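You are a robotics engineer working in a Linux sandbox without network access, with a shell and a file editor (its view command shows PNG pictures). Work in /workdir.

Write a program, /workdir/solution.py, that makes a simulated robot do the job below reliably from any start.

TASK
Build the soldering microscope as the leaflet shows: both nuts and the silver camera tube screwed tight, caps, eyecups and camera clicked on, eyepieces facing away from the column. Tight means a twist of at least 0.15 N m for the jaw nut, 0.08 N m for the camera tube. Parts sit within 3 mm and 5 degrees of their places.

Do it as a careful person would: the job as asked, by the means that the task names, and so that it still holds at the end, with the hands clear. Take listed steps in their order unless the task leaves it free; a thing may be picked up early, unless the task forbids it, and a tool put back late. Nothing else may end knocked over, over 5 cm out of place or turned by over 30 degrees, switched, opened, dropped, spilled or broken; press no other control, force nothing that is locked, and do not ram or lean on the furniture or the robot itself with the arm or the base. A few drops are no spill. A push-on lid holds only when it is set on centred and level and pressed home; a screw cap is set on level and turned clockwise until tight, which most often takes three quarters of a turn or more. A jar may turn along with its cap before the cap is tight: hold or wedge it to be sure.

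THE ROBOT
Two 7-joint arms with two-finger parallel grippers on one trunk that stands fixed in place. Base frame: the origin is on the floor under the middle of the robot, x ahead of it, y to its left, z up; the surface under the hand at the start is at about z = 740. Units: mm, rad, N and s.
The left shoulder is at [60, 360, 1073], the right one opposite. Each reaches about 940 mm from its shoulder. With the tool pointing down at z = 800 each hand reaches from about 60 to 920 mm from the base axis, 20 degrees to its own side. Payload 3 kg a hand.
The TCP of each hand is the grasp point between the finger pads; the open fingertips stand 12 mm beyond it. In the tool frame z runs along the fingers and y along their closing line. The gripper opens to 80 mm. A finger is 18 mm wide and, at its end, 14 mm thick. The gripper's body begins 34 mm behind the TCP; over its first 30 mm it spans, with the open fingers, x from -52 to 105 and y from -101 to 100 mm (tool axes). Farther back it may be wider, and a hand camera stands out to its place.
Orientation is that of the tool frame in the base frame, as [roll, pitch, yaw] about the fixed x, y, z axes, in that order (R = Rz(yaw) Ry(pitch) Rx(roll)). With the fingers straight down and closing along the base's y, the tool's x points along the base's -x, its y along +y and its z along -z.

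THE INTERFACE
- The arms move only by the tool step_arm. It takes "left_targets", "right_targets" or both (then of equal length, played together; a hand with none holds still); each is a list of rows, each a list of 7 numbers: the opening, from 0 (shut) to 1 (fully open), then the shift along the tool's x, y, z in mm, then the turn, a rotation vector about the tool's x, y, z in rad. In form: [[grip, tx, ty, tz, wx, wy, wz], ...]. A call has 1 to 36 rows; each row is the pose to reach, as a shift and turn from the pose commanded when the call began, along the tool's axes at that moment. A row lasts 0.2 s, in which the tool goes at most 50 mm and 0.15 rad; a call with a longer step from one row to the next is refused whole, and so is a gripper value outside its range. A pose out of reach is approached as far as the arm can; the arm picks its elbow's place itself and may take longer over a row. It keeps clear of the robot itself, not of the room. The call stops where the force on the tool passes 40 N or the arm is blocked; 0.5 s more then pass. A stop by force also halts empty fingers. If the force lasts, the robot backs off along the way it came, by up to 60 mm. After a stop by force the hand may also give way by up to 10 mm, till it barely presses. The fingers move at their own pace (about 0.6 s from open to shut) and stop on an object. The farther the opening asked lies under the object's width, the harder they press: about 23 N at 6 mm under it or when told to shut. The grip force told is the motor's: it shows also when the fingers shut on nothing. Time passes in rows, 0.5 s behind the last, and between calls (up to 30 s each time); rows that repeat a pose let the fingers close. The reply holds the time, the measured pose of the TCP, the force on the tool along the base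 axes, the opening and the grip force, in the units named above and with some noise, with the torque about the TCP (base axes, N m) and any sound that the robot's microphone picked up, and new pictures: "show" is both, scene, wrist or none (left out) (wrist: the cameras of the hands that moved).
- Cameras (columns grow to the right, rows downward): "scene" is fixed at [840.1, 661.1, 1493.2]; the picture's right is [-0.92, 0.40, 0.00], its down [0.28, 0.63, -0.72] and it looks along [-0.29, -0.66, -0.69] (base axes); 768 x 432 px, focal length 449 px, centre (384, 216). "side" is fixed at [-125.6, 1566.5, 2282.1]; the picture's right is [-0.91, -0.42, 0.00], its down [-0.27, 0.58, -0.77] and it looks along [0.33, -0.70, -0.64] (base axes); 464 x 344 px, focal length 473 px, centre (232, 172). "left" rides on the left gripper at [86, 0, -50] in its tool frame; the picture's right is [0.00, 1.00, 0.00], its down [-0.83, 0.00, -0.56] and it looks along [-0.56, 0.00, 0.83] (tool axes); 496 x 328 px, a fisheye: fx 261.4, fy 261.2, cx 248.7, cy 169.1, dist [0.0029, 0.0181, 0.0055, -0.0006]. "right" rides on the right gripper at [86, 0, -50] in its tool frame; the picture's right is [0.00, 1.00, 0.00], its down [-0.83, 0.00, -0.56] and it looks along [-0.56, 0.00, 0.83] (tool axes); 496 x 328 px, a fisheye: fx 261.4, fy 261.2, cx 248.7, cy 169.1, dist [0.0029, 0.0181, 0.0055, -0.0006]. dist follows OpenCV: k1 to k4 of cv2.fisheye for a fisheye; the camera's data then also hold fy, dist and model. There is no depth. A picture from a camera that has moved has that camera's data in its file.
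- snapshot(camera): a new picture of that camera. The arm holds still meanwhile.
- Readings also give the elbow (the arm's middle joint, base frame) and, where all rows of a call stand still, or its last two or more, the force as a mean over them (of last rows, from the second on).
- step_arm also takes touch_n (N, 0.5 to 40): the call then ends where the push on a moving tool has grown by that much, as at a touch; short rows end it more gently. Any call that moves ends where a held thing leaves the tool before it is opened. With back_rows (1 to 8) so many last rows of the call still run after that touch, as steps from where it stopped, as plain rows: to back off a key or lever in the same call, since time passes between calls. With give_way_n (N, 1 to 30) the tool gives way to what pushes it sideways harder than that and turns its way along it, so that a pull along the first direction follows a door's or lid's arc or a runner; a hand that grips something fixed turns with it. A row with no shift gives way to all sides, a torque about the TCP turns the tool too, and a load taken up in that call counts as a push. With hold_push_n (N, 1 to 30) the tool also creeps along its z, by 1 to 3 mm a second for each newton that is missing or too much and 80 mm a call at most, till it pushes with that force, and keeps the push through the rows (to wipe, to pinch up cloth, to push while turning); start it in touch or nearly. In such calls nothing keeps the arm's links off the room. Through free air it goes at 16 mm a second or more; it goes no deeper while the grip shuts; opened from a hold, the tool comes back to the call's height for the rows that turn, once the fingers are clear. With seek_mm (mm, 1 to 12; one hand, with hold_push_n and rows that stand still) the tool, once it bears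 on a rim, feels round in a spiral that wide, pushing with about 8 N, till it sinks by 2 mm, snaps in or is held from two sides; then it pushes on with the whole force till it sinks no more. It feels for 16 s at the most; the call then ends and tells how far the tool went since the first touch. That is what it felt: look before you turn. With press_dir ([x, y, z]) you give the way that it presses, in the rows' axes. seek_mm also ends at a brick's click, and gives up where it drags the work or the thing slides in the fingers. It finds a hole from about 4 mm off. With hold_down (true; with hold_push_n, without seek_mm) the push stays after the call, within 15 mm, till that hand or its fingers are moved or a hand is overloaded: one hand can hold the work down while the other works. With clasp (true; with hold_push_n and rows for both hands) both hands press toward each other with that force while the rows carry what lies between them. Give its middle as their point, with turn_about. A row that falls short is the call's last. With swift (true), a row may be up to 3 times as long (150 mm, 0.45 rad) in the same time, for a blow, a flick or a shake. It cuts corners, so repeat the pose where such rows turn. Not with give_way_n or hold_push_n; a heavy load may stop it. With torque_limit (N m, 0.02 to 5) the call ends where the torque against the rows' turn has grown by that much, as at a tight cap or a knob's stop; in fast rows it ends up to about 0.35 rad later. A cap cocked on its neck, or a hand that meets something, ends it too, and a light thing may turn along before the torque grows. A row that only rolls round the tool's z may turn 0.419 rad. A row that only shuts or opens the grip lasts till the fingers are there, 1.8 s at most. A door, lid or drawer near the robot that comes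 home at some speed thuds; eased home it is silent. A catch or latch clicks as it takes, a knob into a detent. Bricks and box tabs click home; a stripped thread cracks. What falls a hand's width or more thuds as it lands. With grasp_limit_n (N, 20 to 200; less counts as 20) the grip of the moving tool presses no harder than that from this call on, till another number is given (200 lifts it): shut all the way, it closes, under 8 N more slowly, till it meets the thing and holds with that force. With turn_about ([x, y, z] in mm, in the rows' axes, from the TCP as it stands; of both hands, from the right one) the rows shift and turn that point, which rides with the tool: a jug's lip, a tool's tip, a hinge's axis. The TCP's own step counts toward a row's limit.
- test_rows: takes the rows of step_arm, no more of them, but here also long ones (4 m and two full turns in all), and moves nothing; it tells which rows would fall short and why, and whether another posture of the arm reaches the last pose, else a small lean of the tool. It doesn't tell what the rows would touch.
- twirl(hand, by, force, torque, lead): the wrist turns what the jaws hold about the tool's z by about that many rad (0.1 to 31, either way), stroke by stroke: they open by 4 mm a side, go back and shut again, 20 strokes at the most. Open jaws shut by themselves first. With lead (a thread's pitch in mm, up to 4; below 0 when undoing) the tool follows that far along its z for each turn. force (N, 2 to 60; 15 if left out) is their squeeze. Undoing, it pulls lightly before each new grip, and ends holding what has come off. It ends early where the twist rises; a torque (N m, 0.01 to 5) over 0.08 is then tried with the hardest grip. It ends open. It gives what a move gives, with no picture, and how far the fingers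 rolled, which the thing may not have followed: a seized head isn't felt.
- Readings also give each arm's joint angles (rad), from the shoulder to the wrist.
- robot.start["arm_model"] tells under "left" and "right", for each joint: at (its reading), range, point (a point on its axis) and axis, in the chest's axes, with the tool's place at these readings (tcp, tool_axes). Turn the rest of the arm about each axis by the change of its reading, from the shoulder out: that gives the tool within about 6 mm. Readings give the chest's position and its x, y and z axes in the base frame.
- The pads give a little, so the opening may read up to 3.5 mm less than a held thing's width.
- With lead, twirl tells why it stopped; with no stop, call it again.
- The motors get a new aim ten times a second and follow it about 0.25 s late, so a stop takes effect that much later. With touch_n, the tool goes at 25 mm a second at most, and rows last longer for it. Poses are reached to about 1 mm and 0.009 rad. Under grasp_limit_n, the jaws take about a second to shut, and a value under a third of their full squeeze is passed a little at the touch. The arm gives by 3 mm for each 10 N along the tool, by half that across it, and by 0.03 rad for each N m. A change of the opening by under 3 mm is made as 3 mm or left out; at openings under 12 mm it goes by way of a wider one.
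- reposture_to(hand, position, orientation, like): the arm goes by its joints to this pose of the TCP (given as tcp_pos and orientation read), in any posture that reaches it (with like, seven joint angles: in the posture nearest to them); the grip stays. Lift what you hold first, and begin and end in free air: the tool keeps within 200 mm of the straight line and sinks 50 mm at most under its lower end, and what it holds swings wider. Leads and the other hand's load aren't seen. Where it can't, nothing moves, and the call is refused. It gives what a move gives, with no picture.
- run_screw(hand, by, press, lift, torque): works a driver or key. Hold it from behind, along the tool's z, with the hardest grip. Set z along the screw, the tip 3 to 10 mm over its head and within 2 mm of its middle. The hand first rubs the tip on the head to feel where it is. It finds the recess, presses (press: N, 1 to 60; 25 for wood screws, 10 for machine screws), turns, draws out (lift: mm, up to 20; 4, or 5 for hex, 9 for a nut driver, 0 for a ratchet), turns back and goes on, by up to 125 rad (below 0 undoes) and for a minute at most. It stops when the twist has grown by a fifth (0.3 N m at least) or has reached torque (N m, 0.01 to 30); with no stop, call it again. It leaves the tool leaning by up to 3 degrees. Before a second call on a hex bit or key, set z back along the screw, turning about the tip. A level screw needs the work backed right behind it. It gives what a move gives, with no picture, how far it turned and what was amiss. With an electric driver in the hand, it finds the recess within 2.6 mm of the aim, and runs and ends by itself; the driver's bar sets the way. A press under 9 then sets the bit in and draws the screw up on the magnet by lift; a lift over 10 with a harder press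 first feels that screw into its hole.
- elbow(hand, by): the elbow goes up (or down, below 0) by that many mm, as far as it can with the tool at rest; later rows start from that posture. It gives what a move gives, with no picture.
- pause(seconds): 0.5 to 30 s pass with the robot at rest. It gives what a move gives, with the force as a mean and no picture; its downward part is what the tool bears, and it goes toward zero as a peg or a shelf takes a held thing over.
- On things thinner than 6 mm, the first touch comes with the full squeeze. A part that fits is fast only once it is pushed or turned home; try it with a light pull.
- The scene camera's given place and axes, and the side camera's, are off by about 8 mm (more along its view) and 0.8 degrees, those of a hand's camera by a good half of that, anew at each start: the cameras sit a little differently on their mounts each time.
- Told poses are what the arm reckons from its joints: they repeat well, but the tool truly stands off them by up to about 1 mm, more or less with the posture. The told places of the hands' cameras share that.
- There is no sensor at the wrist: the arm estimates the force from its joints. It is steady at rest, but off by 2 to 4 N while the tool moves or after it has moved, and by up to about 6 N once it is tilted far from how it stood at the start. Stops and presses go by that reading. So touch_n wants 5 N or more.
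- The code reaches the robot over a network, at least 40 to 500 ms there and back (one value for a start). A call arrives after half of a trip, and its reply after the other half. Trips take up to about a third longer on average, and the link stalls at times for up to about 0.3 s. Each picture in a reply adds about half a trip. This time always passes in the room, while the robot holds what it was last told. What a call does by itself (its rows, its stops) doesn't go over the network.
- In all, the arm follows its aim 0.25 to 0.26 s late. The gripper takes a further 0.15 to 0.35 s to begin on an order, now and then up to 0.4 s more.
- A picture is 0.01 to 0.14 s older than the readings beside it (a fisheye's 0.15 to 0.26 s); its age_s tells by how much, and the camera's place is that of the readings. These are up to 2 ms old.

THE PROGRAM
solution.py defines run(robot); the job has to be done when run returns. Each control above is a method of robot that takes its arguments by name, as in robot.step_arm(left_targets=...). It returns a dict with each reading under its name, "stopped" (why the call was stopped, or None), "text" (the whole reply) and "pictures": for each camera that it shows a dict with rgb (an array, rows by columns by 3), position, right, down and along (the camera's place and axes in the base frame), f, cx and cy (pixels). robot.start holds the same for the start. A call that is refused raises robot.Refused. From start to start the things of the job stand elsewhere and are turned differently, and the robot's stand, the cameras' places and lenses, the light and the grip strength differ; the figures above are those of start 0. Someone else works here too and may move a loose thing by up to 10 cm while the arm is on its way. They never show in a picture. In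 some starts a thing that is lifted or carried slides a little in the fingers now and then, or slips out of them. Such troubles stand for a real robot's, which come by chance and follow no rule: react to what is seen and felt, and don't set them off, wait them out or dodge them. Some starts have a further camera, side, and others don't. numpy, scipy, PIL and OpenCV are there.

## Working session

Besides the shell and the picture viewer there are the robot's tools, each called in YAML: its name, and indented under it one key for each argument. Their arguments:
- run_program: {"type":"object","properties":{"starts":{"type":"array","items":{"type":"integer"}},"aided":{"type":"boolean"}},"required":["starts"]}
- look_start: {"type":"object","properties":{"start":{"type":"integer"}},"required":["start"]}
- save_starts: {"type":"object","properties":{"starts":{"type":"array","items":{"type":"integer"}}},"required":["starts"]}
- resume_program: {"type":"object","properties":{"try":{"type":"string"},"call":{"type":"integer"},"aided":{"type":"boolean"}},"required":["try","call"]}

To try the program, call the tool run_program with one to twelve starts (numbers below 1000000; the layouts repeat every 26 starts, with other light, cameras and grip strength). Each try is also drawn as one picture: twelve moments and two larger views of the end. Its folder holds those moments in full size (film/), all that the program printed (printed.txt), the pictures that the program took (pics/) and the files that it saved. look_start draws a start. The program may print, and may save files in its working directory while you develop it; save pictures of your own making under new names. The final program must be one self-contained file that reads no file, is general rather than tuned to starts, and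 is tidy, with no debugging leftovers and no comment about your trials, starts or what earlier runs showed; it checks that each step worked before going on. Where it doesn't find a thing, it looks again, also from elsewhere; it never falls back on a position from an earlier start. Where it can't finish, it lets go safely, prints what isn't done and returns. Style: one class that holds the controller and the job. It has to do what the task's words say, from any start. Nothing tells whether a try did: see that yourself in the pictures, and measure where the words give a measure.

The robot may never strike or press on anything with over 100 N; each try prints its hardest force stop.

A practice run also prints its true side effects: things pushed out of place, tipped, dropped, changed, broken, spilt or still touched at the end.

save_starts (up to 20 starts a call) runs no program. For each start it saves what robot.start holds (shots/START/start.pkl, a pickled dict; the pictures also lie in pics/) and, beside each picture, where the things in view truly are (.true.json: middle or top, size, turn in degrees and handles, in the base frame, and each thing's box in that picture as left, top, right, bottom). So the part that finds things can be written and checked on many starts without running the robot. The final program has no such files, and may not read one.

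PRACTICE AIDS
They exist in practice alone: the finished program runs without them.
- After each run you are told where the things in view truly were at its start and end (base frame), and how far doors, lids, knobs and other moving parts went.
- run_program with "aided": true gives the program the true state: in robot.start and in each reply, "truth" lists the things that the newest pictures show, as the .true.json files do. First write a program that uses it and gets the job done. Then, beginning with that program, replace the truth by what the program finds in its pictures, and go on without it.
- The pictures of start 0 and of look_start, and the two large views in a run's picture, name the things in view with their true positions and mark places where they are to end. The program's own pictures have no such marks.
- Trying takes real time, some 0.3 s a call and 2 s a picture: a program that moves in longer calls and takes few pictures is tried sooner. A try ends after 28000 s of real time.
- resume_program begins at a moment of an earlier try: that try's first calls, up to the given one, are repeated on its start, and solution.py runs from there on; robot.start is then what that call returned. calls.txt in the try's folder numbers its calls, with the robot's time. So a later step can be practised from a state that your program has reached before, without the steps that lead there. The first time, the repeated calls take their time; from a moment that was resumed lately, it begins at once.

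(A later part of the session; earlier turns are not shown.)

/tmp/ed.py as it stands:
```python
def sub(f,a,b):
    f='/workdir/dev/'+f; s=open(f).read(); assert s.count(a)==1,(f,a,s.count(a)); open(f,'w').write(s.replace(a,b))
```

```bash
cd /workdir && cat dev/c5_parts.py dev/c6_fit.py
```

```text
# ---------------------------------------------------------------- the kit

SIDES = (-1, 1)
EYE_TUBES = [pose(-47.5, 31 * side, 116, pitch=-35 * DEG) for side in SIDES]
FOOT, TOP, FLANK = (0, 0, -1), (0, 0, 1), (1, 0, 0)

SHAPES = {
    "base": join(
        solid("cream", (240, 170), 0, 17), solid("cream", (230, 160), 17, 20, drawn=False),
        solid("cream", (44.2, 44.2), 20, 70, pose(85), (21.3, 21.3)),
        *[solid("metal", 2.8, 20, 27.7, pose(-25, 68 * side)) for side in SIDES]),
    "holder": join(
        solid("blue", (153.7, 51.7), 0, 11.9), solid("blue", (63.5, 22), 11.9, 17.8),
        *[join(solid("blue", (28, 34.7), 11.9, 19.8, pose(45.75 * side)),
               solid("blue", (38.6, 3.6), 11.9, 21.5, pose(40.45 * side, 19.15)),
               solid("blue", (38.6, 3.6), 11.9, 21.5, pose(40.45 * side, -19.15)),
               solid("metal", 3.0, 19.8, 35.5, pose(47 * side)),
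               solid("black", 3.2, 11.9, 12, pose(68 * side))) for side in SIDES]),
    "board": join(solid("green", (61.8, 33.9), 0, 1.7), solid("metal", (24, 34), 1.7, 4.1)),
    "tray": join(
        solid("cyan", (61.4, 59.6), 0, 3),
        *[solid("cyan", (5.3, 53.3), 3, 11.9, pose(19 * side)) for side in SIDES]),
    "jaw": join(
        solid("metal", (23.7, 33.9), 0, 10, pose(-0.2)),
        solid("metal", (10.8, 33.9), -0.5, 0, pose(15.85, 0, 6.6, pitch=39 * DEG)),
        solid("black", 3.3, 10, 10.1)),
    "nut": join(solid("black", 7.0, 0, 4, drawn=False), solid("black", 11.8, 4, 14, bore=3.1)),
    "column": solid("metal", (20, 20), 0, 200),
    "block": solid("foam", (64, 64), 0, 35, bore=(24.5, 24.5)),
    "sleeve": solid("black", 18.1, 0, 70, bore=14.4),
    "arm": join(
        solid("cream", (40.2, 40.2), 0, 58, bore=(22, 22)),
        solid("cream", (35.5, 35.7), 0.5, 43.5, pose(-37.85)),
        solid("cream", (25, 31.8), 0, 14.6, pose(-68.1)),
        solid("cream", 35.1, 0, 15.9, pose(-110), 27.1),
        *[solid("black", 13.6, 22, 36, pose(-39, 0, 28, roll=side * PI / 2)) for side in SIDES]),
    "cap": solid("black", (27.6, 27.6), 0, 16),
    "ring": join(solid("white", 26.1, 0, 26.2, bore=21.2), solid("white", 29.7, 26.2, 36.5, bore=21.2)),
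    "lens": join(
        solid("black", 20.1, 0, 18.2), solid("black", 25.8, 18.2, 29, bore=16.15),
        solid("red", 25.85, 21.3, 24.4, bore=25.0)),
    "head": join(
        solid("black", 15.5, 0, 22, drawn=False), solid("cream", 27.8, 22, 66.5),
        solid("black", 28.65, 36.4, 52.3), solid("cream", (64, 49.8), 64.4, 96.1, pose(5.1)),
        solid("metal", 8.9, 96.1, 96.5, pose(19.1)), solid("metal", 5.5, 96.5, 103, pose(19.1), drawn=False),
        *[join(solid("black", 14.8, -21.8, 0, tube, 12.3), solid("cream", 17.05, -49, -21.8, tube))
          for tube in EYE_TUBES]),
    "stand": solid("foam", 42.0, 0, 24, bore=18.0),
    "tube": join(
        solid("metal", 13.4, 0, 34.1), solid("black", 9.25, -0.2, 0),
        solid("black", 8.8, 34.1, 34.3), solid("black", 4.3, 40.7, 40.9),
        *[solid("black", 8.45 - 0.68 * k, 34.3 + k, 35.3 + k, drawn=False) for k in range(6)]),
    "camera": join(
        solid("black", 14.2, 0, 8.2, drawn=False), solid("red", 21.85, 8.2, 35.3),
        solid("black", 15.9, 37.3, 37.5)),
    "eyepiece": join(
        solid("metal", 11.2, 0, 19.2), solid("black", 14.55, 19.2, 40),
        solid("black", 11.85, 40, 46.8), solid("glass", 8.8, 46.8, 47)),
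    "cup": join(
        solid("black", 15.9, 0, 10, bore=12.6), solid("black", 17.9, 10, 13.9, bore=12.6),
        solid("black", 17.9, 13.9, 16.7, bore=17.8)),
    "leaflet": join(solid("white", (2, 420), 0, 297, pose(1, pitch=29 * DEG)),
                    solid("unknown", (300, 400), 0, 12, pose(160), drawn=False)),
}


def part(count, turns, rest=np.eye(4), rack=None, alike=1):
    """How many there are, in how many turns it is the same (0 if round), how it lies ready on the
    bench and on what, and in how many turns it might be mistaken for itself."""
    return SimpleNamespace(count=count, turns=turns, rest=rest, rack=rack, alike=alike)


KIT = {
    "base": part(1, 1, alike=2), "leaflet": part(1, 1, alike=2), "holder": part(1, 2),
    "arm": part(1, 1), "head": part(1, 1, pose(z=4), "stand"), "column": part(1, 4, pose(z=5), "block"),
    "board": part(1, 2, pose(z=12), "tray", 4), "ring": part(1, 0), "lens": part(1, 0),
    "camera": part(1, 0), "sleeve": part(1, 0), "eyepiece": part(2, 0), "cup": part(2, 0),
    "cap": part(1, 4), "nut": part(2, 0), "jaw": part(2, 1, alike=4),
    "tube": part(1, 0, pose(-17, 0, 13.4, pitch=PI / 2), alike=2),
}


def ready_shape(kind):
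    """A part as it lies ready on the bench, with its rack."""
    entry = KIT[kind]
    return join(placed(SHAPES[kind], entry.rest), *([SHAPES[entry.rack]] if entry.rack else []))


def lie(kind, down=None):
    """A part on the bench: ready, or fallen so that this direction of its own points down."""
    entry = KIT[kind]
    if down is None:
        return SimpleNamespace(shape=ready_shape(kind), rest=entry.rest, rack=entry.rack, down=None,
                               turns=entry.turns or int(entry.alike > 1), alike=entry.alike)
    rest = pose(pitch=angle_between(down, FOOT)) @ pose(yaw=-np.arctan2(down[1], down[0]))
    points = apply(rest, surface_points(SHAPES[kind], 4))
    rest = shifted(rest, -np.r_[(points.min(0) + points.max(0))[:2] / 2, points[:, 2].min()])
    shape = placed(SHAPES[kind], rest)
    shape["drawn"] = True
    turns, alike = (entry.turns, entry.alike) if down in (FOOT, TOP) else (1, 2)
    return SimpleNamespace(shape=shape, rest=rest, rack=None, down=down, turns=turns, alike=alike)


def solids_of(thing):
    return placed(SHAPES[thing.kind], thing.T)


def symmetries(kind):
    count = KIT[kind].turns or 24
    return [pose(yaw=2 * PI * k / count) for k in range(count)]


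def grips(width, z, floor, x=0.0, yaw=0.0, tilts=(0, 15, -15, 30, -30, 45, 60), cost=0.0):
    """Ways to hold a part of that width at (x, z), the fingertips staying above a floor.

    The tool leans about its closing line by each tilt; above 0 that raises the camera.
    """
    found = []
    for tilt in np.array(tilts) * DEG:
        height = max(z, floor + 12 * np.cos(tilt) + 9.3 * abs(np.sin(tilt)))
        T = pose(x, 0, height, yaw) @ TOOL_DOWN @ pose(pitch=tilt)
        found.append(SimpleNamespace(T=T, width=width, tilt=tilt, cost=cost, skew=0.0))
    return found


def both_ways(*place, yaw=0.0, **options):
    return grips(*place, yaw=yaw, **options) + grips(*place, yaw=yaw + PI, **options)


def or_askew(square):
    """A light part may also be taken askew: the pads then turn it square."""
    return square + [SimpleNamespace(**vars(grip) | {"cost": 2.0, "skew": skew})
                     for grip in square for skew in (-0.2, 0.2)]


def end_to_end(length):
    """Ways to hold a round part that lies on its side by its two ends."""
    return [SimpleNamespace(T=pose(4.5, 0, length / 2, pitch=-PI / 2) @ pose(yaw=side * PI / 2),
                            width=length, tilt=0.0, cost=1.5, skew=0.0) for side in SIDES]


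GRIPS = {
    "holder": (both_ways(51.7, 0, 1.5, 22) + both_ways(41.9, 0, 13, 31, cost=0.3)
               + both_ways(51.7, 0, 1.5, 46, cost=0.6)),
    "board": grips(33.9, 0, -4.2),
    "jaw": or_askew(both_ways(33.9, 0, 2.8)),
    "nut": grips(23.6, 0, 1.8),
    "column": grips(20, 183, 0),
    "sleeve": grips(36.2, 58, 0, tilts=(0, 30, 45, 70, 80, 90)),
    "arm": both_ways(40.2, 53, 0) + both_ways(31.8, 0, 1.5, -66, cost=0.5),
    "cap": or_askew(grips(27.6, 0, 1.8)),
    "ring": grips(59.1, 0, 27.3),
    "lens": grips(51.7, 0, 19.8),
    "head": both_ways(54, 85, 0, 8),
    "tube": (grips(26.8, 27, 0, tilts=(0, 15, -15, 30, -30))
             + grips(26.8, 21, 0, 3.5, tilts=(45, 60, 75, 90, 105, 120))
             + grips(26.8, 21, 0, -3.5, tilts=(-45, -60, -75, -90)) + end_to_end(40.9)
             + grips(26.8, 24, 0, 11, tilts=(60,), cost=2.0) + grips(26.8, 11, 0, 11, tilts=(120,), cost=2.0)),
    "camera": grips(43.7, 27, 0),
    "eyepiece": grips(29.1, 34, 0),
    "cup": grips(35.9, 0, 3.0) + grips(35.9, 20, 0, tilts=(52,)),
}



def all_round(width, z, x=0.0, yaws=(0.0,)):
    """Ways to hold a part at (x, z) from every side, with the pads' middle or nearer their tips."""
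    return [SimpleNamespace(T=pose(x, 0, z, yaw) @ TOOL_DOWN @ pose(pitch=tilt) @ pose(z=-back),
                            width=width, tilt=tilt, cost=back / 6, skew=0.0)
            for yaw, tilt, back in product(yaws, np.arange(-165, 181, 15) * DEG, (0, 5, 9))]


# The directions that may point down once a part has fallen, and further ways to hold it then.
FALLS = {
    "holder": ([], []),
    "board": ([FOOT], all_round(33.9, 3.8)),
    "jaw": ([(-1, 0, 0), TOP], all_round(33.9, 5, yaws=(0, PI))),
    "nut": ([FLANK, TOP], all_round(23.6, 9)),
    "column": ([FLANK, FOOT], all_round(20, 115) + all_round(20, 50)[::3] + all_round(20, 170)[::3]),
    "sleeve": ([FLANK], all_round(36.2, 42) + all_round(36.2, 12) + all_round(36.2, 60)),
    "arm": ([(-0.31, 0, 0.95), (0.1, 0.84, -0.53), (0.1, -0.84, -0.53)], all_round(31.8, 7, -66, (0, PI))),
    "cap": ([FLANK, TOP], all_round(27.6, 9)),
    "ring": ([(0.99, 0, -0.14), TOP], all_round(59.1, 32) + all_round(52.2, 15)),
    "lens": ([(0.95, 0, -0.3), TOP], all_round(51.7, 25)),
    "head": ([(-0.94, 0, -0.35), (0.34, 0.92, -0.19), (0.34, -0.92, -0.19), (0.98, 0, -0.21), FOOT],
             all_round(54, 80, 8, (0, PI)) + all_round(57, 46, yaws=np.arange(12) * PI / 6)),
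    "tube": ([FOOT], []),
    "camera": ([FLANK, (0.73, 0, -0.68), TOP], all_round(43.7, 23)),
    "eyepiece": ([FLANK, TOP], all_round(29.1, 31) + all_round(22.4, 7)),
    "cup": ([(0.98, 0, -0.2), TOP], all_round(35.9, 13)),
}


SQUAT = ("jaw", "nut", "cap", "ring", "lens", "camera", "cup")


def grips_for(thing):
    return GRIPS[thing.kind] + (FALLS[thing.kind][1] if thing.down else [])


def grasp_poses(thing, skew=0.0):
    """The poses of a part that are all the same to a grip. A round part on its side is taken level."""
    T = thing.T @ pose(yaw=skew)
    if not KIT[thing.kind].turns and abs(T[2, 2]) < 0.9:
        T = T @ pose(yaw=np.arctan2(T[2, 1], T[2, 0]))
    return [T @ turn for turn in symmetries(thing.kind)]


def leaning(kind, T, lean):
    """The pose on the bench tipped about the part's own y, with its lowest point as low as before."""
    points, tipped = surface_points(SHAPES[kind], 8), T @ pose(pitch=lean)
    return shifted(tipped, UP * (apply(T, points)[:, 2].min() - apply(tipped, points)[:, 2].min()))


# Ways to set the fingertips on top of a part.
PUSHES = {kind: grips(width, 0, top, tilts=(0, 15, -15, 30, 52))
          for kind, width, top in (("cap", -8, 16), ("camera", 2, 37.5), ("cup", 12, 16.6))}


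def step(name, support, seat, lead, thread=0.0, torque=0.0, click=False):
    """A part goes to a seat on its support along its own z. It meets the support lead mm before
    the seat. Over the last mm of thread it is screwed, till it takes that torque."""
    return SimpleNamespace(name=name, kind=name.split()[-1], support=support, seat=seat, lead=lead,
                           thread=thread, torque=torque, click=click)


STEPS = [
    step("holder", "base", pose(-25, 0, 20, PI / 2), 8),
    step("board", "holder", pose(z=17.8), 4),
    step("first jaw", "holder", pose(-47, 0, 19.8), 15.7),
    step("second jaw", "holder", pose(47, 0, 19.8, PI), 15.7),
    step("first nut", "holder", pose(-47, 0, 29.8), 5.7, thread=5.7, torque=0.15),
    step("second nut", "holder", pose(47, 0, 29.8), 5.7, thread=5.7, torque=0.15),
    step("column", "base", pose(85, 0, 20), 50),
    step("sleeve", "column", pose(z=50), 150),
    step("arm", "column", pose(z=120), 80),
    step("cap", "column", pose(z=188), 12, click=True),
    step("ring", "arm", pose(-110, 0, -10.3), 26.2),
    step("lens", "ring", pose(z=18.8), 18.2),
    step("head", "lens", pose(z=7), 22),
    step("tube", "head", pose(19.1, 0, 96.1), 7, thread=3.0, torque=0.08),
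    step("camera", "tube", pose(z=34.1), 7, click=True),
    step("first eyepiece", "head", EYE_TUBES[0] @ pose(z=-19.2), 19.2),
    step("second eyepiece", "head", EYE_TUBES[1] @ pose(z=-19.2), 19.2),
    step("first cup", "first eyepiece", pose(z=40), 6.8, click=True),
    step("second cup", "second eyepiece", pose(z=40), 6.8, click=True),
]


def microscope(base):
    """The solids of the base at this pose and of each step's part on it."""
    poses = {"base": base}
    for entry in STEPS:
        poses[entry.name] = poses[entry.support] @ entry.seat
    return [placed(SHAPES[name.split()[-1]], T) for name, T in poses.items()]


# ---------------------------------------------------------------- the room

FULLY_OPEN = 80.0
PLATE_TOP = 20
UP = np.array([0.0, 0.0, 1.0])
BENCH = solid("bench", (3000, 3000), TABLE_Z - 100, TABLE_Z, drawn=False)


def keep_out(x0, x1, y0, y1, height):
    return solid("unknown", (x1 - x0, y1 - y0), 0, height, pose((x0 + x1) / 2, (y0 + y1) / 2), drawn=False)


def layer(height):
    """The space over the bench up to a height."""
    return placed(keep_out(200, 1700, -1500, 1500, height), pose(z=TABLE_Z))


UNSEEN_ROOM = join(BENCH, layer(245), placed(keep_out(-1500, 1500, -640, -540, 1300), pose(z=TABLE_Z)))

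# The walls and the other work on the bench, from the bench's near right corner.
SURROUNDINGS = join(keep_out(-1000, 2000, -110, -5, 1300), keep_out(705, 800, -100, 2000, 1300),
                    keep_out(330, 700, 1085, 2000, 400), keep_out(0, 330, 1095, 2000, 30))


# ---------------------------------------------------------------- fitting shapes to pictures

VIEW_DOUBT = np.array([0.2, 0.2, 0.2, 0.0006, 0.0006, 0.0006])
MOUNT_DOUBT = np.array([6.0, 6.0, 6.0, 0.012, 0.012, 0.012])
TRIAL_MOVES = np.vstack([np.zeros(6), qmc.Halton(6, seed=0).random(1000) * 4 - 2])


def guess(shape, T, doubt, axes=None):
    """A shape at a pose, with the doubt of each shift and turn along some axes (else level ones)."""
    return SimpleNamespace(shape=shape, T=T, start=T, doubt=np.array(doubt, float), move=np.zeros(6),
                           axes=pose(*T[:3, 3]) if axes is None else axes, support=0.0, seen=0.0)


def level_doubt(shift, turn, height=0.5, tilt=1e-4):
    return [shift, shift, height, tilt, tilt, turn]


def twist_slopes(axes, points, slope):
    """How the misses change with a small shift and turn of the points along some axes."""
    local = slope @ axes[:3, :3]
    return np.c_[local, np.cross(apply(inverse(axes), points), local)]


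def set_move(item, move):
    item.move = move
    item.T = rigid(item.axes @ from_twist(move) @ inverse(item.axes) @ item.start)


def sightings(item, views, scene, reach):
    """The item's edge points in each view that shows it, searched so many pixels to each side."""
    found = []
    for k, view in enumerate(views):
        solids = placed(item.shape, item.T)
        centres = solids["T"][:, :3, 3]
        margin = np.linalg.norm(solids["half"], axis=1) / np.linalg.norm(centres - view.T[:3, 3], axis=1)
        if in_picture(view, project(view, centres), -margin[:, None] * view.focal[0]).any():
            edges = visible_edges(view, solids, scene)
            if len(edges.points) >= 5:
                find_edges(view, edges, reach)
                found.append((k, edges, apply(inverse(item.T), edges.points)))
    return found


def coarse_fit(item, views, scene):
    """Tries moves all over the item's range of doubt, improves the best few and keeps the best."""
    radius = np.linalg.norm(apply(inverse(item.axes) @ item.T, item.shape["T"][:, :3, 3]), axis=1).max() + 15
    span = np.linalg.norm(item.doubt[:3]) + radius * np.linalg.norm(item.doubt[3:])
    nearest = min(np.linalg.norm(view.T[:3, 3] - item.axes[:3, 3]) for view in views)
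    reach = int(np.clip(2 * span * views[0].focal[0] / nearest, 4, 26))
    rows = [np.c_[twist_slopes(item.axes, e.points, edge_slopes(views[k], e, e.points)) * item.doubt,
                  e.trust, e.offset, e.strength ** 2 / (e.strength ** 2 + 1)]
            for k, e, _ in sightings(item, views, scene, reach)]
    if not rows:
        return
    rows = np.vstack(rows).astype(np.float32)
    rows = rows[::1 + len(rows) // 450]
    slopes, trust, (offsets, clear) = rows[:, :6], rows[:, 6], np.split(rows[:, 7:], 2, 1)

    def judge(moves, width):
        misses = offsets - (moves.astype(np.float32) @ slopes.T)[..., None]
        agreement = clear / (1 + (misses / width) ** 2)
        return agreement.max(2) @ trust * (1 - 0.008 * dot(moves, moves)), misses, agreement

    moves = TRIAL_MOVES[np.r_[0, np.argsort(-judge(TRIAL_MOVES, 1 + reach / 10)[0])[:20]]]
    for width in np.geomspace(1 + reach / 8, 1, 9):
        _, misses, agreement = judge(moves, width)
        best = agreement.argmax(2)[..., None]
        weights = np.take_along_axis(agreement, best, 2) ** 2 * trust[:, None] / width ** 2
        pull = (weights * np.take_along_axis(misses, best, 2))[..., 0] @ slopes - moves
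        moves = moves + np.linalg.solve(slopes.T @ (weights * slopes) + np.eye(6), pull[..., None])[..., 0]
    set_move(item, moves[judge(moves, 1.0)[0].argmax()] * item.doubt)


def fine_fit(items, views, scene, widths=(2.0, 0.9), calibrate=False):
    """Moves the items till their edges lie on those in the views, and notes how well they do.

    Each view may be a little off. When calibrating, so may each camera's mount: these errors
    are returned.
    """
    doubt = np.concatenate([np.tile(MOUNT_DOUBT if calibrate else VIEW_DOUBT, 2),
                            np.tile(VIEW_DOUBT, len(views)), *[item.doubt for item in items]])
    state = np.zeros((2 + len(views) + len(items), 6))
    state[2 + len(views):] = [item.move for item in items]
    moved = [SimpleNamespace(**vars(view)) for view in views]
    for width in widths:
        seen = [sightings(item, moved, join(scene, *[placed(o.shape, o.T) for o in items if o is not item]),
                          int(2 * width + 1)) for item in items]
        for _ in range(4):
            normal, pull = np.diag(doubt ** -2), -state.ravel() / doubt ** 2
            for i, item in enumerate(items):
                total, item.seen = 0.0, 0.0
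                for k, edges, own in seen[i]:
                    points = apply(item.T, own)
                    miss, weight = match_edges(moved[k], edges, points, width)
                    slope = edge_slopes(moved[k], edges, points)
                    by_camera = -twist_slopes(moved[k].T, points, slope)
                    J = np.c_[by_camera, by_camera, twist_slopes(item.axes, points, slope)]
                    blocks = np.array([HANDS.index(views[k].hand), 2 + k, 2 + len(views) + i])
                    at = (6 * blocks[:, None] + np.arange(6)).ravel()
                    normal[np.ix_(at, at)] += J.T @ (J * weight[:, None]) / width ** 2
                    pull[at] += J.T @ (weight * miss) / width ** 2
                    total, item.seen = total + weight.sum(), item.seen + edges.trust.sum()
                item.support = total / (item.seen + 3)
            spread_left = np.linalg.inv(normal)
            state += (spread_left @ pull).reshape(-1, 6)
            for k, view in enumerate(views):
                moved[k].T = view.T @ from_twist(state[HANDS.index(view.hand)] + state[2 + k])
            for i, item in enumerate(items, 2 + len(views)):
                set_move(item, state[i].copy())
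                item.error = np.sqrt(np.diag(spread_left)[6 * i:6 * i + 6])
    return dict(zip(HANDS, state[:2]))


def fit(shape, T, doubt, views, scene, axes=None):
    item = guess(shape, T, doubt, axes)
    coarse_fit(item, views, scene)
    fine_fit([item], views, scene)
    return item


def evidence(item):
    """How much speaks for a fit: both the share and the amount of its edges that show."""
    return item.support * np.sqrt(item.seen)


def leaning_fit(item, views, scene):
    """The best fit near a level one for a shape that is propped up on something."""
    middle, fits = apply(item.T, item.shape["T"][:, :3, 3].mean(0)), []
    for rise, pitch, roll in product((4, 13), (-0.25, 0, 0.25), (-0.25, 0, 0.25)):
        axes = pose(*middle + rise * UP)
        T = axes @ pose(pitch=pitch, roll=roll) @ pose(*-middle) @ item.T
        fits.append(fit(item.shape, T, [5, 5, 4, 0.09, 0.09, 0.1], views, scene, axes))
    return max(fits, key=evidence)


def information(view, solids, others, axes):
    """How firmly a view would fix the shifts and turns of the solids along some axes."""
    edges = visible_edges(view, solids, others, 6.0)
    J = twist_slopes(axes, edges.points, edge_slopes(view, edges, edges.points))
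    return J.T @ (J * edges.trust[:, None]) * 20 / (edges.trust.sum() + 20)
```

```bash
cd /workdir && cat dev/c0_head.py dev/c3_view.py dev/c4_hand.py dev/log.py dev/aid.py; cat tools/ed.py; cat dev/r2.py
```

```text
"""Builds the soldering microscope with two arms, guided by the hand cameras."""

from contextlib import suppress
from itertools import product
from types import SimpleNamespace

import cv2
import numpy as np
from scipy import ndimage
from scipy.sparse import csgraph
from scipy.spatial.transform import Rotation
from scipy.stats import qmc

PI = np.pi
DEG = PI / 180
TABLE_Z = 740.0
HANDS = ("left", "right")


# ---------------------------------------------------------------- poses

def pose(x=0.0, y=0.0, z=0.0, yaw=0.0, pitch=0.0, roll=0.0):
    """A 4 x 4 pose with R = Rz(yaw) Ry(pitch) Rx(roll)."""
    cy, sy, cp, sp = np.cos(yaw), np.sin(yaw), np.cos(pitch), np.sin(pitch)
    cr, sr = np.cos(roll), np.sin(roll)
    return np.array([[cy * cp, cy * sp * sr - sy * cr, cy * sp * cr + sy * sr, x],
                     [sy * cp, sy * sp * sr + cy * cr, sy * sp * cr - cy * sr, y],
                     [-sp, cp * sr, cp * cr, z],
                     [0.0, 0.0, 0.0, 1.0]])


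def inverse(T):
    out = np.eye(4)
    out[:3, :3] = T[:3, :3].T
    out[:3, 3] = -T[:3, :3].T @ T[:3, 3]
    return out


def rigid(T):
    """The nearest pose with square unit axes."""
    u, _, vt = np.linalg.svd(T[:3, :3])
    out = np.array(T, float)
    out[:3, :3] = u @ vt
    return out


def frame(axes, origin):
    return rigid(np.vstack([np.c_[np.transpose(axes), origin], [0, 0, 0, 1]]))


def apply(T, points):
    return np.asarray(points, float) @ T[:3, :3].T + T[:3, 3]


def from_twist(twist):
    """The pose for a shift and a rotation vector."""
    T = np.eye(4)
    T[:3, :3] = Rotation.from_rotvec(twist[3:]).as_matrix()
    T[:3, 3] = twist[:3]
    return T


def to_twist(T):
    return np.r_[T[:3, 3], Rotation.from_matrix(T[:3, :3]).as_rotvec()]


def shifted(T, shift):
    """The pose moved along the base axes."""
    out = T.copy()
    out[:3, 3] += shift
    return out


def unit(v):
    v = np.asarray(v, float)
    return v / (np.linalg.norm(v, axis=-1, keepdims=True) + 1e-12)


def dot(a, b):
    return (a * b).sum(-1)


def wrap(angle, period=2 * PI):
    return (angle + period / 2) % period - period / 2


def heading(T):
    return np.arctan2(T[1, 0], T[0, 0])


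def angle_between(a, b):
    return np.arccos(np.clip(dot(unit(a), unit(b)), -1, 1))


TOOL_DOWN = pose(pitch=PI)


# ---------------------------------------------------------------- pictures

def camera_pose(picture):
    return frame([picture["right"], picture["down"], picture["along"]], picture["position"])


def make_view(picture, T, hand=None, blockers=None):
    """A picture with its camera's pose, and the solids that rode with that camera."""
    rgb = np.asarray(picture["rgb"], np.float32)
    return SimpleNamespace(
        image=cv2.GaussianBlur(rgb, (0, 0), 0.6), T=T, hand=hand,
        blockers=join() if blockers is None else blockers,
        focal=np.array([picture["f"], picture.get("fy", picture["f"])], float),
        centre=np.array([picture["cx"], picture["cy"]], float), lens=picture.get("dist"))


def changed_view(view, blockers, move=np.eye(4)):
    """The view with more things in the way, and moved together with them."""
    out = SimpleNamespace(**vars(view))
    out.T, out.blockers = move @ view.T, placed(join(view.blockers, blockers), move)
    return out


def lens_gain(lens, angle):
    t = angle * angle
    return 1 + t * (lens[0] + t * (lens[1] + t * (lens[2] + t * lens[3])))


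def project(view, points):
    """The pixels at which points of the base frame appear."""
    q = (points - view.T[:3, 3]) @ view.T[:3, :3]
    if view.lens is None:
        scale = 1 / np.maximum(q[..., 2], 1e-3)
    else:
        radius = np.hypot(q[..., 0], q[..., 1]) + 1e-9
        angle = np.minimum(np.arctan2(radius, q[..., 2]), 1.5)
        scale = angle * lens_gain(view.lens, angle) / radius
    return q[..., :2] * scale[..., None] * view.focal + view.centre


def pixel_rays(view, pixels):
    """The directions in the base frame along which pixels look."""
    flat = (pixels - view.centre) / view.focal
    if view.lens is None:
        return unit(np.concatenate([flat, np.ones_like(flat[..., :1])], -1)) @ view.T[:3, :3].T
    radius = np.linalg.norm(flat, axis=-1, keepdims=True) + 1e-9
    angle = radius
    for _ in range(5):
        angle = radius / lens_gain(view.lens, angle)
    return np.concatenate([flat / radius * np.sin(angle), np.cos(angle)], -1) @ view.T[:3, :3].T


def in_picture(view, pixels, margin=3):
    size = np.array(view.image.shape[1::-1])
    return ((pixels > margin) & (pixels < size - 1 - margin)).all(-1)


def sample(image, pixels):
    flat = pixels.reshape(len(pixels), -1, 2).astype(np.float32)
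    values = cv2.remap(image, flat, None, cv2.INTER_LINEAR, borderMode=cv2.BORDER_REPLICATE)
    return values.reshape(pixels.shape[:-1] + image.shape[2:])


def visible_edges(view, solids, others, pitch=3.5):
    """The edge points that the view should show clearly, with the colour step across each."""
    eye = view.T[:3, 3]
    spacing = pitch * np.linalg.norm(solids["T"][:, :3, 3].mean(0) - eye) / view.focal[0]
    points, tangents, source = edge_points(solids, eye, spacing)
    scene = join(solids, others, view.blockers)
    pixels = project(view, points)
    way = project(view, points + 0.2 * tangents) - pixels
    far = np.linalg.norm(points - eye, axis=1)
    keep = in_picture(view, pixels, 5) & (np.linalg.norm(way, axis=1) > 0.06 * view.focal[0] / far)
    keep[keep] = cast(scene, eye, unit(points[keep] - eye))[0] > far[keep] - 1.0
    points, pixels, far, source, tangents = points[keep], pixels[keep], far[keep], source[keep], tangents[keep]
    across = unit(way[keep])[:, ::-1] * [1, -1]
    probes = pixels[:, None] + across[:, None] * np.array([-2.6, -0.5, 0.5, 2.6])[:, None]
    colour, vague, depth = shade(scene, eye, pixel_rays(view, probes.reshape(-1, 2)))
    colour, vague, depth = colour.reshape(-1, 4, 3), vague.reshape(-1, 4), depth.reshape(-1, 4)
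    steps = np.linalg.norm(np.diff(colour, axis=1), axis=2)
    unsure = vague[:, 1] | vague[:, 2]
    jump = abs(depth[:, 1] - depth[:, 2]) > 4
    contrast = np.where(unsure & (jump | (steps[:, 1] > 0.05)), np.maximum(steps[:, 1], 0.3), steps[:, 1])
    trust = np.clip(contrast / 0.6, 0, 1) * np.clip(1.3 - steps[:, ::2].max(1) / (contrast + 1e-6), 0, 1)
    trust = np.where(jump & (contrast < 0.15), 0.12, trust)
    trust *= np.where(jump | (points[:, 2] > TABLE_Z + 1.5), 1.0, 0.3)
    keep = (trust > 0.1) & (depth.min(1) > far - 25)
    step = unit(colour[:, 2] - colour[:, 1]) * (steps[:, 1] > np.where(unsure, 0.9, 0.3))[:, None]
    return SimpleNamespace(points=points[keep], pixels=pixels[keep], across=across[keep],
                           tangents=tangents[keep], step=step[keep], trust=trust[keep], source=source[keep])


def edge_strength(change, level, step):
    """How clearly a change of colour shows an expected step (of any kind, if that is zero)."""
    size = np.where(step.any(-1), dot(change, step), 0.8 * np.sqrt(dot(change, change)))
    return np.maximum(size, 0) / (0.05 * level + 3.0)


def find_edges(view, edges, reach):
    """Notes the four clearest colour steps across each edge point: their offsets and strengths."""
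    offsets = np.arange(-reach - 1, reach + 1.1, 0.5)
    along = edges.across[:, ::-1] * [1, -1]
    line = edges.pixels[:, None] + edges.across[:, None] * offsets[:, None]
    profile = sum(sample(view.image, line + k * along[:, None]) for k in (-1.1, 0, 1.1)) / 3
    level = profile.mean((1, 2))[:, None]
    strength = edge_strength(profile[:, 2:] - profile[:, :-2], level, edges.step[:, None])
    strength = ndimage.gaussian_filter1d(strength, 0.8, axis=1)
    before, mid, after = strength[:, :-2], strength[:, 1:-1], strength[:, 2:]
    peaks = np.where((mid > before) & (mid >= after), mid, 0)
    spot = offsets[2:-2] + 0.25 * (before - after) / np.minimum(before - 2 * mid + after, -1e-9)
    top = np.argsort(-peaks, axis=1)[:, :4]
    edges.strength = np.take_along_axis(peaks, top, 1)
    edges.offset = np.where(edges.strength > 0, np.take_along_axis(spot, top, 1), 99.0)


def edge_slopes(view, edges, points):
    """By how many pixels each point moves across its edge for a mm along each base axis."""
    pixels = project(view, points)
    return np.stack([dot(project(view, points + 0.1 * e) - pixels, edges.across) * 10 for e in np.eye(3)], 1)


def match_edges(view, edges, points, width):
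    """Each point's miss in pixels, and its weight."""
    misses = edges.offset - dot(project(view, points) - edges.pixels, edges.across)[:, None]
    clear = edges.strength ** 2 / (edges.strength ** 2 + 1)
    weights = clear * edges.strength / (edges.strength.max(1, keepdims=True) + 1e-6)
    weights = weights / (1 + (misses / width) ** 2) ** 2
    best = weights.argmax(1)[:, None]
    return np.take_along_axis(misses, best, 1)[:, 0], np.take_along_axis(weights, best, 1)[:, 0] * edges.trust


# ---------------------------------------------------------------- the robot's body

def hand_solids(opening):
    """The fingers and the gripper's body in the tool frame."""
    parts = [solid("unknown", (40, 204), -64, -34)]
    for side in (-1, 1):
        parts += [solid("unknown", (18.5, 14.5), -8, 12, pose(0, side * (opening / 2 + 7.25))),
                  solid("unknown", (20, 19), -21, -8, pose(0, side * (opening / 2 + 12.5))),
                  solid("unknown", (22, 19), -34, -21, pose(0, side * (opening / 2 + 18)))]
    return join(*parts)


def surface_points(solids, spacing):
    points = []
    for s in solids:
        runs = [np.linspace(-1, 1, int(np.ceil(2 * half / spacing)) + 1) for half in s["half"]]
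        grid = np.stack(np.meshgrid(*runs), -1).reshape(-1, 3)
        grid = grid[abs(grid).max(1) > 0.999]
        if s["round"]:
            grid[:, :2] = unit(grid[:, :2]) * abs(grid[:, :2]).max(1, keepdims=True)
        points.append(apply(s["T"], grid * s["half"]))
    return np.vstack(points)


WRIST_POINTS = np.vstack([
    surface_points(join(solid("unknown", (62, 204), -105, -64), solid("unknown", 50, -150, -105),
                        solid("unknown", (45, 12), -100, -72, pose(50))), 22),
    surface_points(join(solid("unknown", (33, 36), -82, -45, pose(-36)),
                        solid("unknown", (40, 30), -86, -47, pose(89))), 12)])


def hand_points(opening):
    """Points all over the gripper and its camera, the body's first and the fingers' second."""
    solids = hand_solids(opening)
    return np.vstack([WRIST_POINTS, surface_points(solids[:1], 12)]), surface_points(solids[1:], 9)


BALL_RADII = np.array([85, 80, 80, 75, 70, 55, 55, 65, 60, 75])


def arm_balls(arm, q):
    """The centres of balls that cover the links, from the upper arm down, and the tool poses."""
    points, axes, tools = arm_links(arm, q)
    shoulder, elbow, wrist = points[:, 0], points[:, 3], points[:, 4]
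    fore, flange = wrist - elbow, tools[:, :3, 3] - 160 * tools[:, :3, 2]
    centres = [(shoulder + elbow) / 2, elbow - 40 * axes[:, 3], elbow + 40 * axes[:, 3],
               elbow + 0.3 * fore, elbow + 0.6 * fore, wrist - 70 * axes[:, 5],
               wrist + 70 * axes[:, 5], wrist, flange - 70 * tools[:, :3, 2], flange]
    return np.stack(centres, 1), tools

# ---- practice only: logging and checkpoints
import traceback,sys
REC=[]; TR=[]; NC=[0]; VERB=[False]; MB=MicroscopeBuilder; BRIEF=[]
def _t(line): open('trace.txt','a').write(line+'\n')
def _note(self,*a):
    line=' '.join(str(x) for x in a); _t('* '+line)
    if a[0] in('TROUBLE','ASIDE','SEARCH','SCREWED') or VERB[0]: BRIEF.append(f'#{NC[0]} '+line)
MB.note=_note
_call=MB.call
def _c(self,control,**o):
    try: r=_call(self,control,**o)
    finally: NC[0]+=1
    if 'truth' in r and r['pictures']: TR.append((NC[0],r['truth'],[(t.kind,t.T.copy(),next((h for h in HANDS if self.held[h] is t),None),getattr(t,'in_hand',None)) for t in self.things],{h:self.tool(h) for h in HANDS}))
    h=o.get('hand') or ('left' if 'left_targets' in o else 'right')
    if control!='snapshot':
        t=r['text']; extra=' | '.join(l for l in t.split('\n') if not l.startswith(('left_','right_','left joints','right joints','clock','chest','Picture','picture')) and l.strip())
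        _t(f"  #{NC[0]} {control[:5]} {h[0]} {[k for k in o if k not in('hand','left_targets','right_targets','position','orientation','like')]} p={np.array(r[h+'_tcp_pos'])} F={np.array(r[h+'_wrist_force'])} Tz={r[h+'_ft_torque'][2]} w={r[h+'_grip_width']} g={r[h+'_finger_force']} t={r['clock']} {extra.replace('; the commanded pose now lies on the row'+chr(39)+'s line, as far along as the tool got','').replace('the force on the tool changed by as much as was asked','touch')[:400]}")
        if 'heard' in extra and 'snap' not in extra: BRIEF.append(f'#{NC[0]} '+extra[extra.index('heard'):][:30])
    return r
MB.call=_c
_look=MB.look
def _l(self,hand,goal=None):
    v=_look(self,hand,goal); v.n=NC[0]; v.key=float(v.image[::37,::41].sum()); return v
MB.look=_l
_fit=fit
def fit(shape,T,doubt,views,scene,axes=None):
    it=_fit(shape,T,doubt,views,scene,axes); f=sys._getframe(1); loc=f.f_locals
    while f.f_code.co_name in('sight','<genexpr>','locate','trial'): f=f.f_back
    who=f.f_code.co_name
    if who not in('candidates','lost_candidates','leaning_fit') and not (who=='gauge' and doubt[0]==3 and it.support<0.4):
        kind=[k for k in SHAPES if SHAPES[k] is shape]; kind=kind[0] if kind else '+'.join(t.kind for t in loc.get('things',[]))
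        REC.append(dict(who=who,kind=kind,shape=shape,T0=T,T=it.T,doubt=doubt,axes=axes,scene=scene,support=it.support,call=NC[0],views=[{k:x for k,x in vars(v).items() if k not in('image','layers')} for v in views]))
        _t(f"  [{len(REC)-1}] {who} {kind} sup {it.support:.2f} seen {it.seen:.0f} move {it.move*[1,1,1,57,57,57]} err {it.error[:3]}")
    return it
def _wrap(name,before=None,after=None):
    old=getattr(MB,name)
    def new(self,*a,**k):
        if before: before(self,*a,**k)
        r=old(self,*a,**k)
        return after(self,r,*a,**k) if after else r
    setattr(MB,name,new)
def _cands(self,r,kind,*a):
    r=list(r)
    if kind not in self.lost or len(a)==3: _t(f'  cand {kind} '+' '.join(f'{i.T[0,3]:.0f},{i.T[1,3]:.0f},{i.T[2,3]-740:.0f}{"d"+str(i.down) if i.down else ""}:{i.support:.2f}/{i.seen:.0f}'.replace(', ',',') for i in sorted(r,key=lambda i:-i.rank)[:5]))
    return r
_wrap('candidates',after=_cands); _wrap('lost_candidates',after=_cands)
_wrap('pick',lambda b,p:b.note('pick',p.thing.kind,p.thing.T[:3,3],p.take.hand,round(p.take.grip.tilt/DEG),p.take.grip.T[:3,3],p.take.grip.skew,round(p.take.cost,1),round(p.put.cost,1)))
_wrap('set_down',lambda b,s:b.note('ASIDE',b.held[s.hand].kind,s.T[:2,3].round()))
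_wrap('look_about',lambda b,p:b.note('SEARCH',[k for k in KIT if b.missing(k)],p[:2].round()))
_wrap('push_home',lambda b,s:b.note('TROUBLE push_home',s.name) or BRIEF.append(f'#{NC[0]} push_home {s.name}'))
_wrap('persist',lambda b,f,*a:save(b,a[0].name if a else f.__name__))
def _short(self,r,hand,step,seat,stray):
    self.note('inserted',r,to_twist(inverse(self.built[step.support].T@seat)@self.tool(hand)@self.held[hand].in_hand)*[1,1,1,57,57,57],self.sounds)
    if not r: BRIEF.append(f'#{NC[0]} not in: {step.name}')
    return r
_wrap('insert',after=_short)
_gauge=MB.gauge
def _g(self,hand,views):
    t=self.held[hand]; a=t.in_hand.copy(); r=_gauge(self,hand,views); d=to_twist(t.in_hand@inverse(a))
    if np.linalg.norm(d[:3])>1 or np.linalg.norm(d[3:])>0.03: _t(f'* slid {t.kind} {(d*[1,1,1,57,57,57]).round(1)[[0,2,4]]}')
    if np.linalg.norm(d[:3])>5 or np.linalg.norm(d[3:])>0.1: BRIEF.append(f'#{NC[0]} slid {t.kind} {(d*[1,1,1,57,57,57]).round(0).astype(int)[[0,2,4]]}')
    return r
MB.gauge=_g
def save(b,name):
    pickle.dump(({k:v for k,v in vars(b).items() if k not in('robot',)}|{'now':{k:v for k,v in b.now.items() if k not in('pictures','truth')}},NC[0]),open(f'ck_{name.replace(" ","_")}.pkl','wb')); _t(f"== before {name} call {NC[0]} clock {b.now['clock']} cpu {time.process_time():.0f}")
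def load(robot,path):
    b=MB.__new__(MB); d,NC[0]=pickle.load(open(path,'rb')); vars(b).update(d); b.robot=robot; b.now=d.get('now',{})|dict(robot.start); b.sounds=[]
    b.lost=d.get('lost',set())
    for t in b.things: t.down=getattr(t,'down',None)
    return b
def finish(b):
    save(b,'end'); pickle.dump(REC,open('rec.pkl','wb')); pickle.dump(TR,open('truth.pkl','wb')); open('brief.txt','w').write('; '.join(BRIEF)); print('; '.join(BRIEF)[-500:]); print('calls',NC[0],'clock',b.now['clock'],'cpu',round(time.process_time()))
def guarded(b,f):
    try: f()
    except Exception: traceback.print_exc(file=sys.stdout)
    finish(b)
def run(robot):
    b=MB(robot); guarded(b,b.build)
def resume(robot,run,name,last=None):
    import glob
    b=load(robot,glob.glob(f'/workdir/runs/{run}_*')[0]+f'/ck_{name.replace(" ","_")}.pkl'); names=[s.name for s in STEPS]
    def go():
        for st in STEPS[names.index(name) if name in names else 0:names.index(last)+1 if last else None]: b.persist(b.do,st)
    guarded(b,go)

# ---- practice only
import pickle,json,time,os
np.set_printoptions(precision=2,suppress=True,linewidth=170)
def truth_things(things):
    out=[]
    for t in things:
        x,y,z=t['centre']; a=t['yaw']*DEG; T=pose(x,y,740,a); n=t['name']
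        m={'microscope base':[('base',pose(yaw=PI/2))],'board holder':[('holder',pose())],'phone circuit board':[('board',pose(z=12)),('tray',pose())],
           'holder jaw':[('jaw',pose(4.4,yaw=PI))],'square column':[('column',pose(z=5)),('block',pose())],'height sleeve':[('sleeve',pose())],
           'focus arm':[('arm',pose(yaw=PI/2)@pose(61.5))],'ring light':[('ring',pose())],'objective lens':[('lens',pose())],
           'microscope head':[('head',pose(yaw=PI/2)@pose(11.3,0,4)),('stand',pose(yaw=PI/2)@pose(11.3))],'eyepiece':[('eyepiece',pose())],'jaw nut':[('nut',pose())],'column cap':[('cap',pose())]}.get(n,[])
        out+=[SimpleNamespace(kind=k,T=T@o) for k,o in m]
    return out
def sub(f,a,b):
    f='/workdir/dev/'+f+('' if f.endswith('.py') else '.py'); s=open(f).read(); assert s.count(a)==1,(f,a,s.count(a)); open(f,'w').write(s.replace(a,b))
def drop(b,t,rng,moving):
    plan=b.plan([t],grasp_poses(t),HOVER*UP)
    if not plan: print('no plan',t.kind,end='; '); return False
    b.pick(plan); h=plan.take.hand
    up=rng.uniform(10,100)+(30 if t.kind in('head','column') else 0); T=shifted(b.aim[h],up*UP); pts=b.riding_points(h); sc=b.obstacles(h)
    for _ in range(50):
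        a=rng.uniform(0,7); d=np.array([np.cos(a),np.sin(a),0])
        if carried_clearance(pts,np.array([shifted(T,d*k) for k in (0,40,80,120)]),sc).min()>10 and b.posture(h,shifted(T,d*120),sc,b.joints(h),3)[0]<3 and 330<(T[:3,3]+d*120)[0]<800: break
    else: moving=0
    b.glide(h,T); b.held[h]=None; b.opening[h]=min(80,plan.take.grip.width+10)
    b.glide(h,shifted(T,d*120*moving),step=30,rest=1); b.stance[h]=None
    b.forget(t,T[:3,3]+d*60*moving); return True
def run(robot):
    b=MB(robot); rng=np.random.default_rng(int(abs(robot.start['left_tcp_pos'][0])*10))
    def go():
        b.persist(b.survey); b.account_for_parts()
        kinds=['nut','cup','cap','jaw','camera','lens','ring','board','eyepiece','sleeve','tube','arm','column','head']
        for n,kind in enumerate(kinds):
            try:
                b.recover(); t=b.loose(kind)[0]; moving=int(rng.random()<0.6); b.note('DROP',kind,moving)
                if not drop(b,t,rng,moving): continue
                b.search(kind); t=b.things[-1] if b.things[-1].kind==kind else b.things[-2]
                print(f'{kind} m{moving} #{NC[0]} {t.down} {t.T[:3,3].round().astype(int)}',end='; ')
            except (RuntimeError,LookupError) as e:
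                print(kind,'FAILED',e,end='; ')
                if b.missing(kind): b.add(kind,pose(2000,0,0))
        for h in HANDS: b.park(h)
    _n=BRIEF; guarded(b,go)
```

View /workdir/runs/033_start109/film/11_2614s.png

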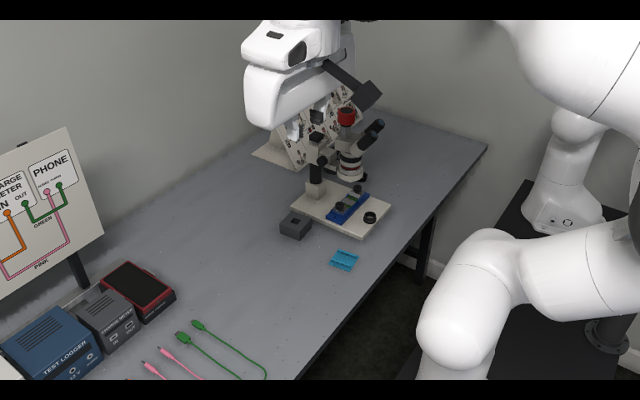

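```bash
cd /workdir && grep -n "SEARCH\|cand cup\|TROUBLE\|^== before\|pick cup\|thud" runs/033_start109/trace.txt | awk -F: '$1>1100' | cut -c1-260 | tail -70; cat tools/lost.py
```

```text
1172:== before camera call 766 clock 1752.9 cpu 247
1222:== before first eyepiece call 796 clock 1815.0 cpu 250
1268:== before second eyepiece call 822 clock 1866.5 cpu 254
1315:== before first cup call 849 clock 1925.7 cpu 262
1316:* pick cup [ 550.73 -435.78  739.62] right 0 [ 0.  0. 15.] 0.0 0.5 0.1
1320:  [312] pick cup sup 0.65 seen 162 move [-0.61  0.6   0.73  0.   -0.    0.  ] err [0.4  0.32 0.39]
1322:  [313] pick cup sup 0.58 seen 231 move [-0.21  0.1   0.08 -0.   -0.   -0.  ] err [0.35 0.31 0.31]
1323:  [314] pick cup sup 0.61 seen 392 move [ 0.04 -0.03  0.09 -0.   -0.   -0.  ] err [0.3  0.27 0.28]
1394:  #892 step_ r [] p=[ 461.3  -64.7 1030.6] F=[-0.9  2.  -0.4] Tz=-0.22 w=46.1 g=0.0 t=2038.8 heard: thud
1403:* TROUBLE it has not stayed in its place
1404:* SEARCH ['cup'] [472. -82.]
1416:  cand cup 559,-133,10d(0.98,0,-0.2):0.33/119 614,68,0:0.42/62 454,-131,-1d(0.98,0,-0.2):0.31/130 574,-128,0d(0.98,0,-0.2):0.23/98 587,66,0:0.30/45
1417:* SEARCH ['cup'] [ 559. -133.]
1428:  cand cup 582,-132,6d(0.98,0,-0.2):0.35/134 463,-130,-5d(0.98,0,-0.2):0.34/137 519,-132,0d(0.98,0,-0.2):0.33/133 453,-122,0:0.16/140 635,-61,21d(0,0,1):0.19/108
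1429:* SEARCH ['cup'] [ 463. -130.]
1443:  cand cup 451,-131,14d(0.98,0,-0.2):0.29/237 481,-130,14d(0.98,0,-0.2):0.26/226 520,-125,-1d(0.98,0,-0.2):0.16/201 612,-129,-1d(0.98,0,-0.2):0.17/130 628,-66,20:0.10/138
1444:* SEARCH ['cup'] [ 454. -131.]
1459:  cand cup 450,-130,11d(0.98,0,-0.2):0.25/226 572,-133,-3d(0.98,0,-0.2):0.23/154 523,-126,0d(0.98,0,-0.2):0.14/217 603,-130,-1d(0.98,0,-0.2):0.19/110 496,-145,0:0.05/334
1494:  cand cup 682,-90,12d(0.98,0,-0.2):0.26/239 631,70,-0:0.26/186 763,-488,2d(0.98,0,-0.2):0.33/95 632,-57,20:0.22/98 634,-55,20d(0,0,1):0.26/84
1495:* SEARCH ['cup'] [682. -90.]
1503:  cand cup 751,-160,8d(0.98,0,-0.2):0.50/140 681,-1,2d(0.98,0,-0.2):0.32/102 679,-74,-0d(0.98,0,-0.2):0.27/109 667,-28,20d(0.98,0,-0.2):0.25/91 605,65,0:0.27/40
1504:* SEARCH ['cup'] [ 751. -160.]
1513:  cand cup 595,-130,1d(0.98,0,-0.2):0.28/194 757,-302,1d(0.98,0,-0.2):0.30/145 664,-34,20d(0.98,0,-0.2):0.28/90 750,-209,-1d(0.98,0,-0.2):0.18/167 627,-129,0d(0.98,0,-0.2):0.15/189
1514:* SEARCH ['cup'] [ 595. -130.]
1525:  cand cup 474,-130,13d(0.98,0,-0.2):0.31/154 568,-129,-3d(0.98,0,-0.2):0.32/145 531,-132,-1d(0.98,0,-0.2):0.29/136 453,-120,1d(0,0,1):0.23/100 630,-62,20:0.15/137
1526:* SEARCH ['cup'] [ 474. -130.]
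1536:  cand cup 455,-126,3d(0.98,0,-0.2):0.31/145 514,-126,0d(0.98,0,-0.2):0.23/184 640,-128,-1d(0.98,0,-0.2):0.32/86 561,-132,-0d(0.98,0,-0.2):0.15/141 628,-66,20:0.14/94
1537:* SEARCH ['cup'] [ 640. -128.]
1545:  cand cup 489,-133,-2d(0.98,0,-0.2):0.30/95 584,-122,5d(0.98,0,-0.2):0.25/125 520,-126,1d(0.98,0,-0.2):0.21/131 619,-130,-1d(0.98,0,-0.2):0.21/107 657,-110,20d(0,0,1):0.10/199
1546:* SEARCH ['cup'] [ 489. -133.]
1559:  cand cup 451,-130,13d(0.98,0,-0.2):0.29/249 619,-67,26d(0.98,0,-0.2):0.42/98 419,-81,0d(0.98,0,-0.2):0.23/192 418,17,-0d(0.98,0,-0.2):0.25/139 565,-131,-1d(0.98,0,-0.2):0.19/149
1560:* SEARCH ['cup'] [ 584. -122.]
1569:  cand cup 525,-136,14d(0.98,0,-0.2):0.40/105 469,-129,10d(0.98,0,-0.2):0.39/94 607,-134,11d(0.98,0,-0.2):0.36/86 585,-133,-0d(0.98,0,-0.2):0.23/89 633,-56,22d(0,0,1):0.23/67
1570:* SEARCH ['cup'] [ 525. -136.]
1583:  cand cup 458,-121,-2d(0.98,0,-0.2):0.32/195 521,-132,1d(0.98,0,-0.2):0.31/193 579,-130,-0d(0.98,0,-0.2):0.24/178 629,-65,21d(0.98,0,-0.2):0.20/143 638,-65,21d(0,0,1):0.16/178
1584:* SEARCH ['cup'] [ 469. -129.]
1596:  cand cup 451,-131,13d(0.98,0,-0.2):0.31/186 519,-105,19d(0.98,0,-0.2):0.25/157 633,-59,21d(0,0,1):0.27/68 452,-122,-0d(0,0,1):0.20/120 618,-129,-1d(0.98,0,-0.2):0.20/111
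1597:* SEARCH ['cup'] [ 519. -105.]
1608:  cand cup 456,-131,14d(0.98,0,-0.2):0.33/168 529,-134,3d(0.98,0,-0.2):0.37/128 598,-129,0d(0.98,0,-0.2):0.31/109 479,-129,-1d(0.98,0,-0.2):0.26/119 629,-64,20:0.14/128
1609:* SEARCH ['cup'] [ 456. -131.]
1623:  cand cup 456,-124,2d(0.98,0,-0.2):0.33/229 601,-126,-5d(0.98,0,-0.2):0.28/129 572,-127,-4d(0.98,0,-0.2):0.28/129 520,-136,-2d(0.98,0,-0.2):0.14/186 478,-145,-0:0.07/365
1624:== before rest call 1087 clock 2602.6 cpu 458
1626:== before end call 1088 clock 2614.0 cpu 458
exec(open('/workdir/tools/mock.py').read())
from PIL import Image
import re
def searches(run):
    """(kind, place, views) of each close search, and the builder at the end"""
    d=f'/workdir/runs/{run}'; b=from_ck(d+'/ck_end.pkl',False); R=pickle.load(open(d+'/rec.pkl','rb')); m0={}
    shows=[int(l.split()[0][1:]) for l in open(d+'/trace.txt') if l.startswith('  #') and "['show']" in l]
    files=sorted((f for f in glob.glob(d+'/pics/*.png') if f[-8:-4] in('left','ight') and '/000_' not in f),key=lambda f:int(f.split('/')[-1].split('_')[0])); F=dict(zip(shows,files)); assert len(shows)==len(files),(len(shows),len(files))
    def pic(n,h):
        f=F[n]; assert h in f; p=json.load(open(f[:-3]+'json')); p['rgb']=np.array(Image.open(f).convert('RGB')); return p
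    for r in R:
        for v in r['views']:
            if r['who']=='pick' and v['hand'] not in m0: m0[v['hand']]=inverse(v['tool'])@camera_pose(pic(v['n'],v['hand']))
    out=[]; cur=None
    for l in open(d+'/trace.txt'):
        if l.startswith('* SEARCH'): cur=(np.array([float(x) for x in re.findall(r'-?\d+\.',l)]+[740]),[])
        elif l.startswith('  cand') and cur: out.append((l.split()[1],*cur)); cur=None
        elif cur and "['show']" in l: cur[1].append((int(l.split()[0][1:]),'left' if l.split()[2]=='l' else 'right',float(l.split(' w=')[1].split()[0])))
    def views(L):
        V=[]
        for n,h,w in L:
            p=pic(n,h); tool=camera_pose(p)@inverse(m0[h]); v=make_view(p,tool@b.mount[h],h,placed(hand_solids(w),tool)); v.tool=tool; V.append(v)
        return V
    return b,out,views
```

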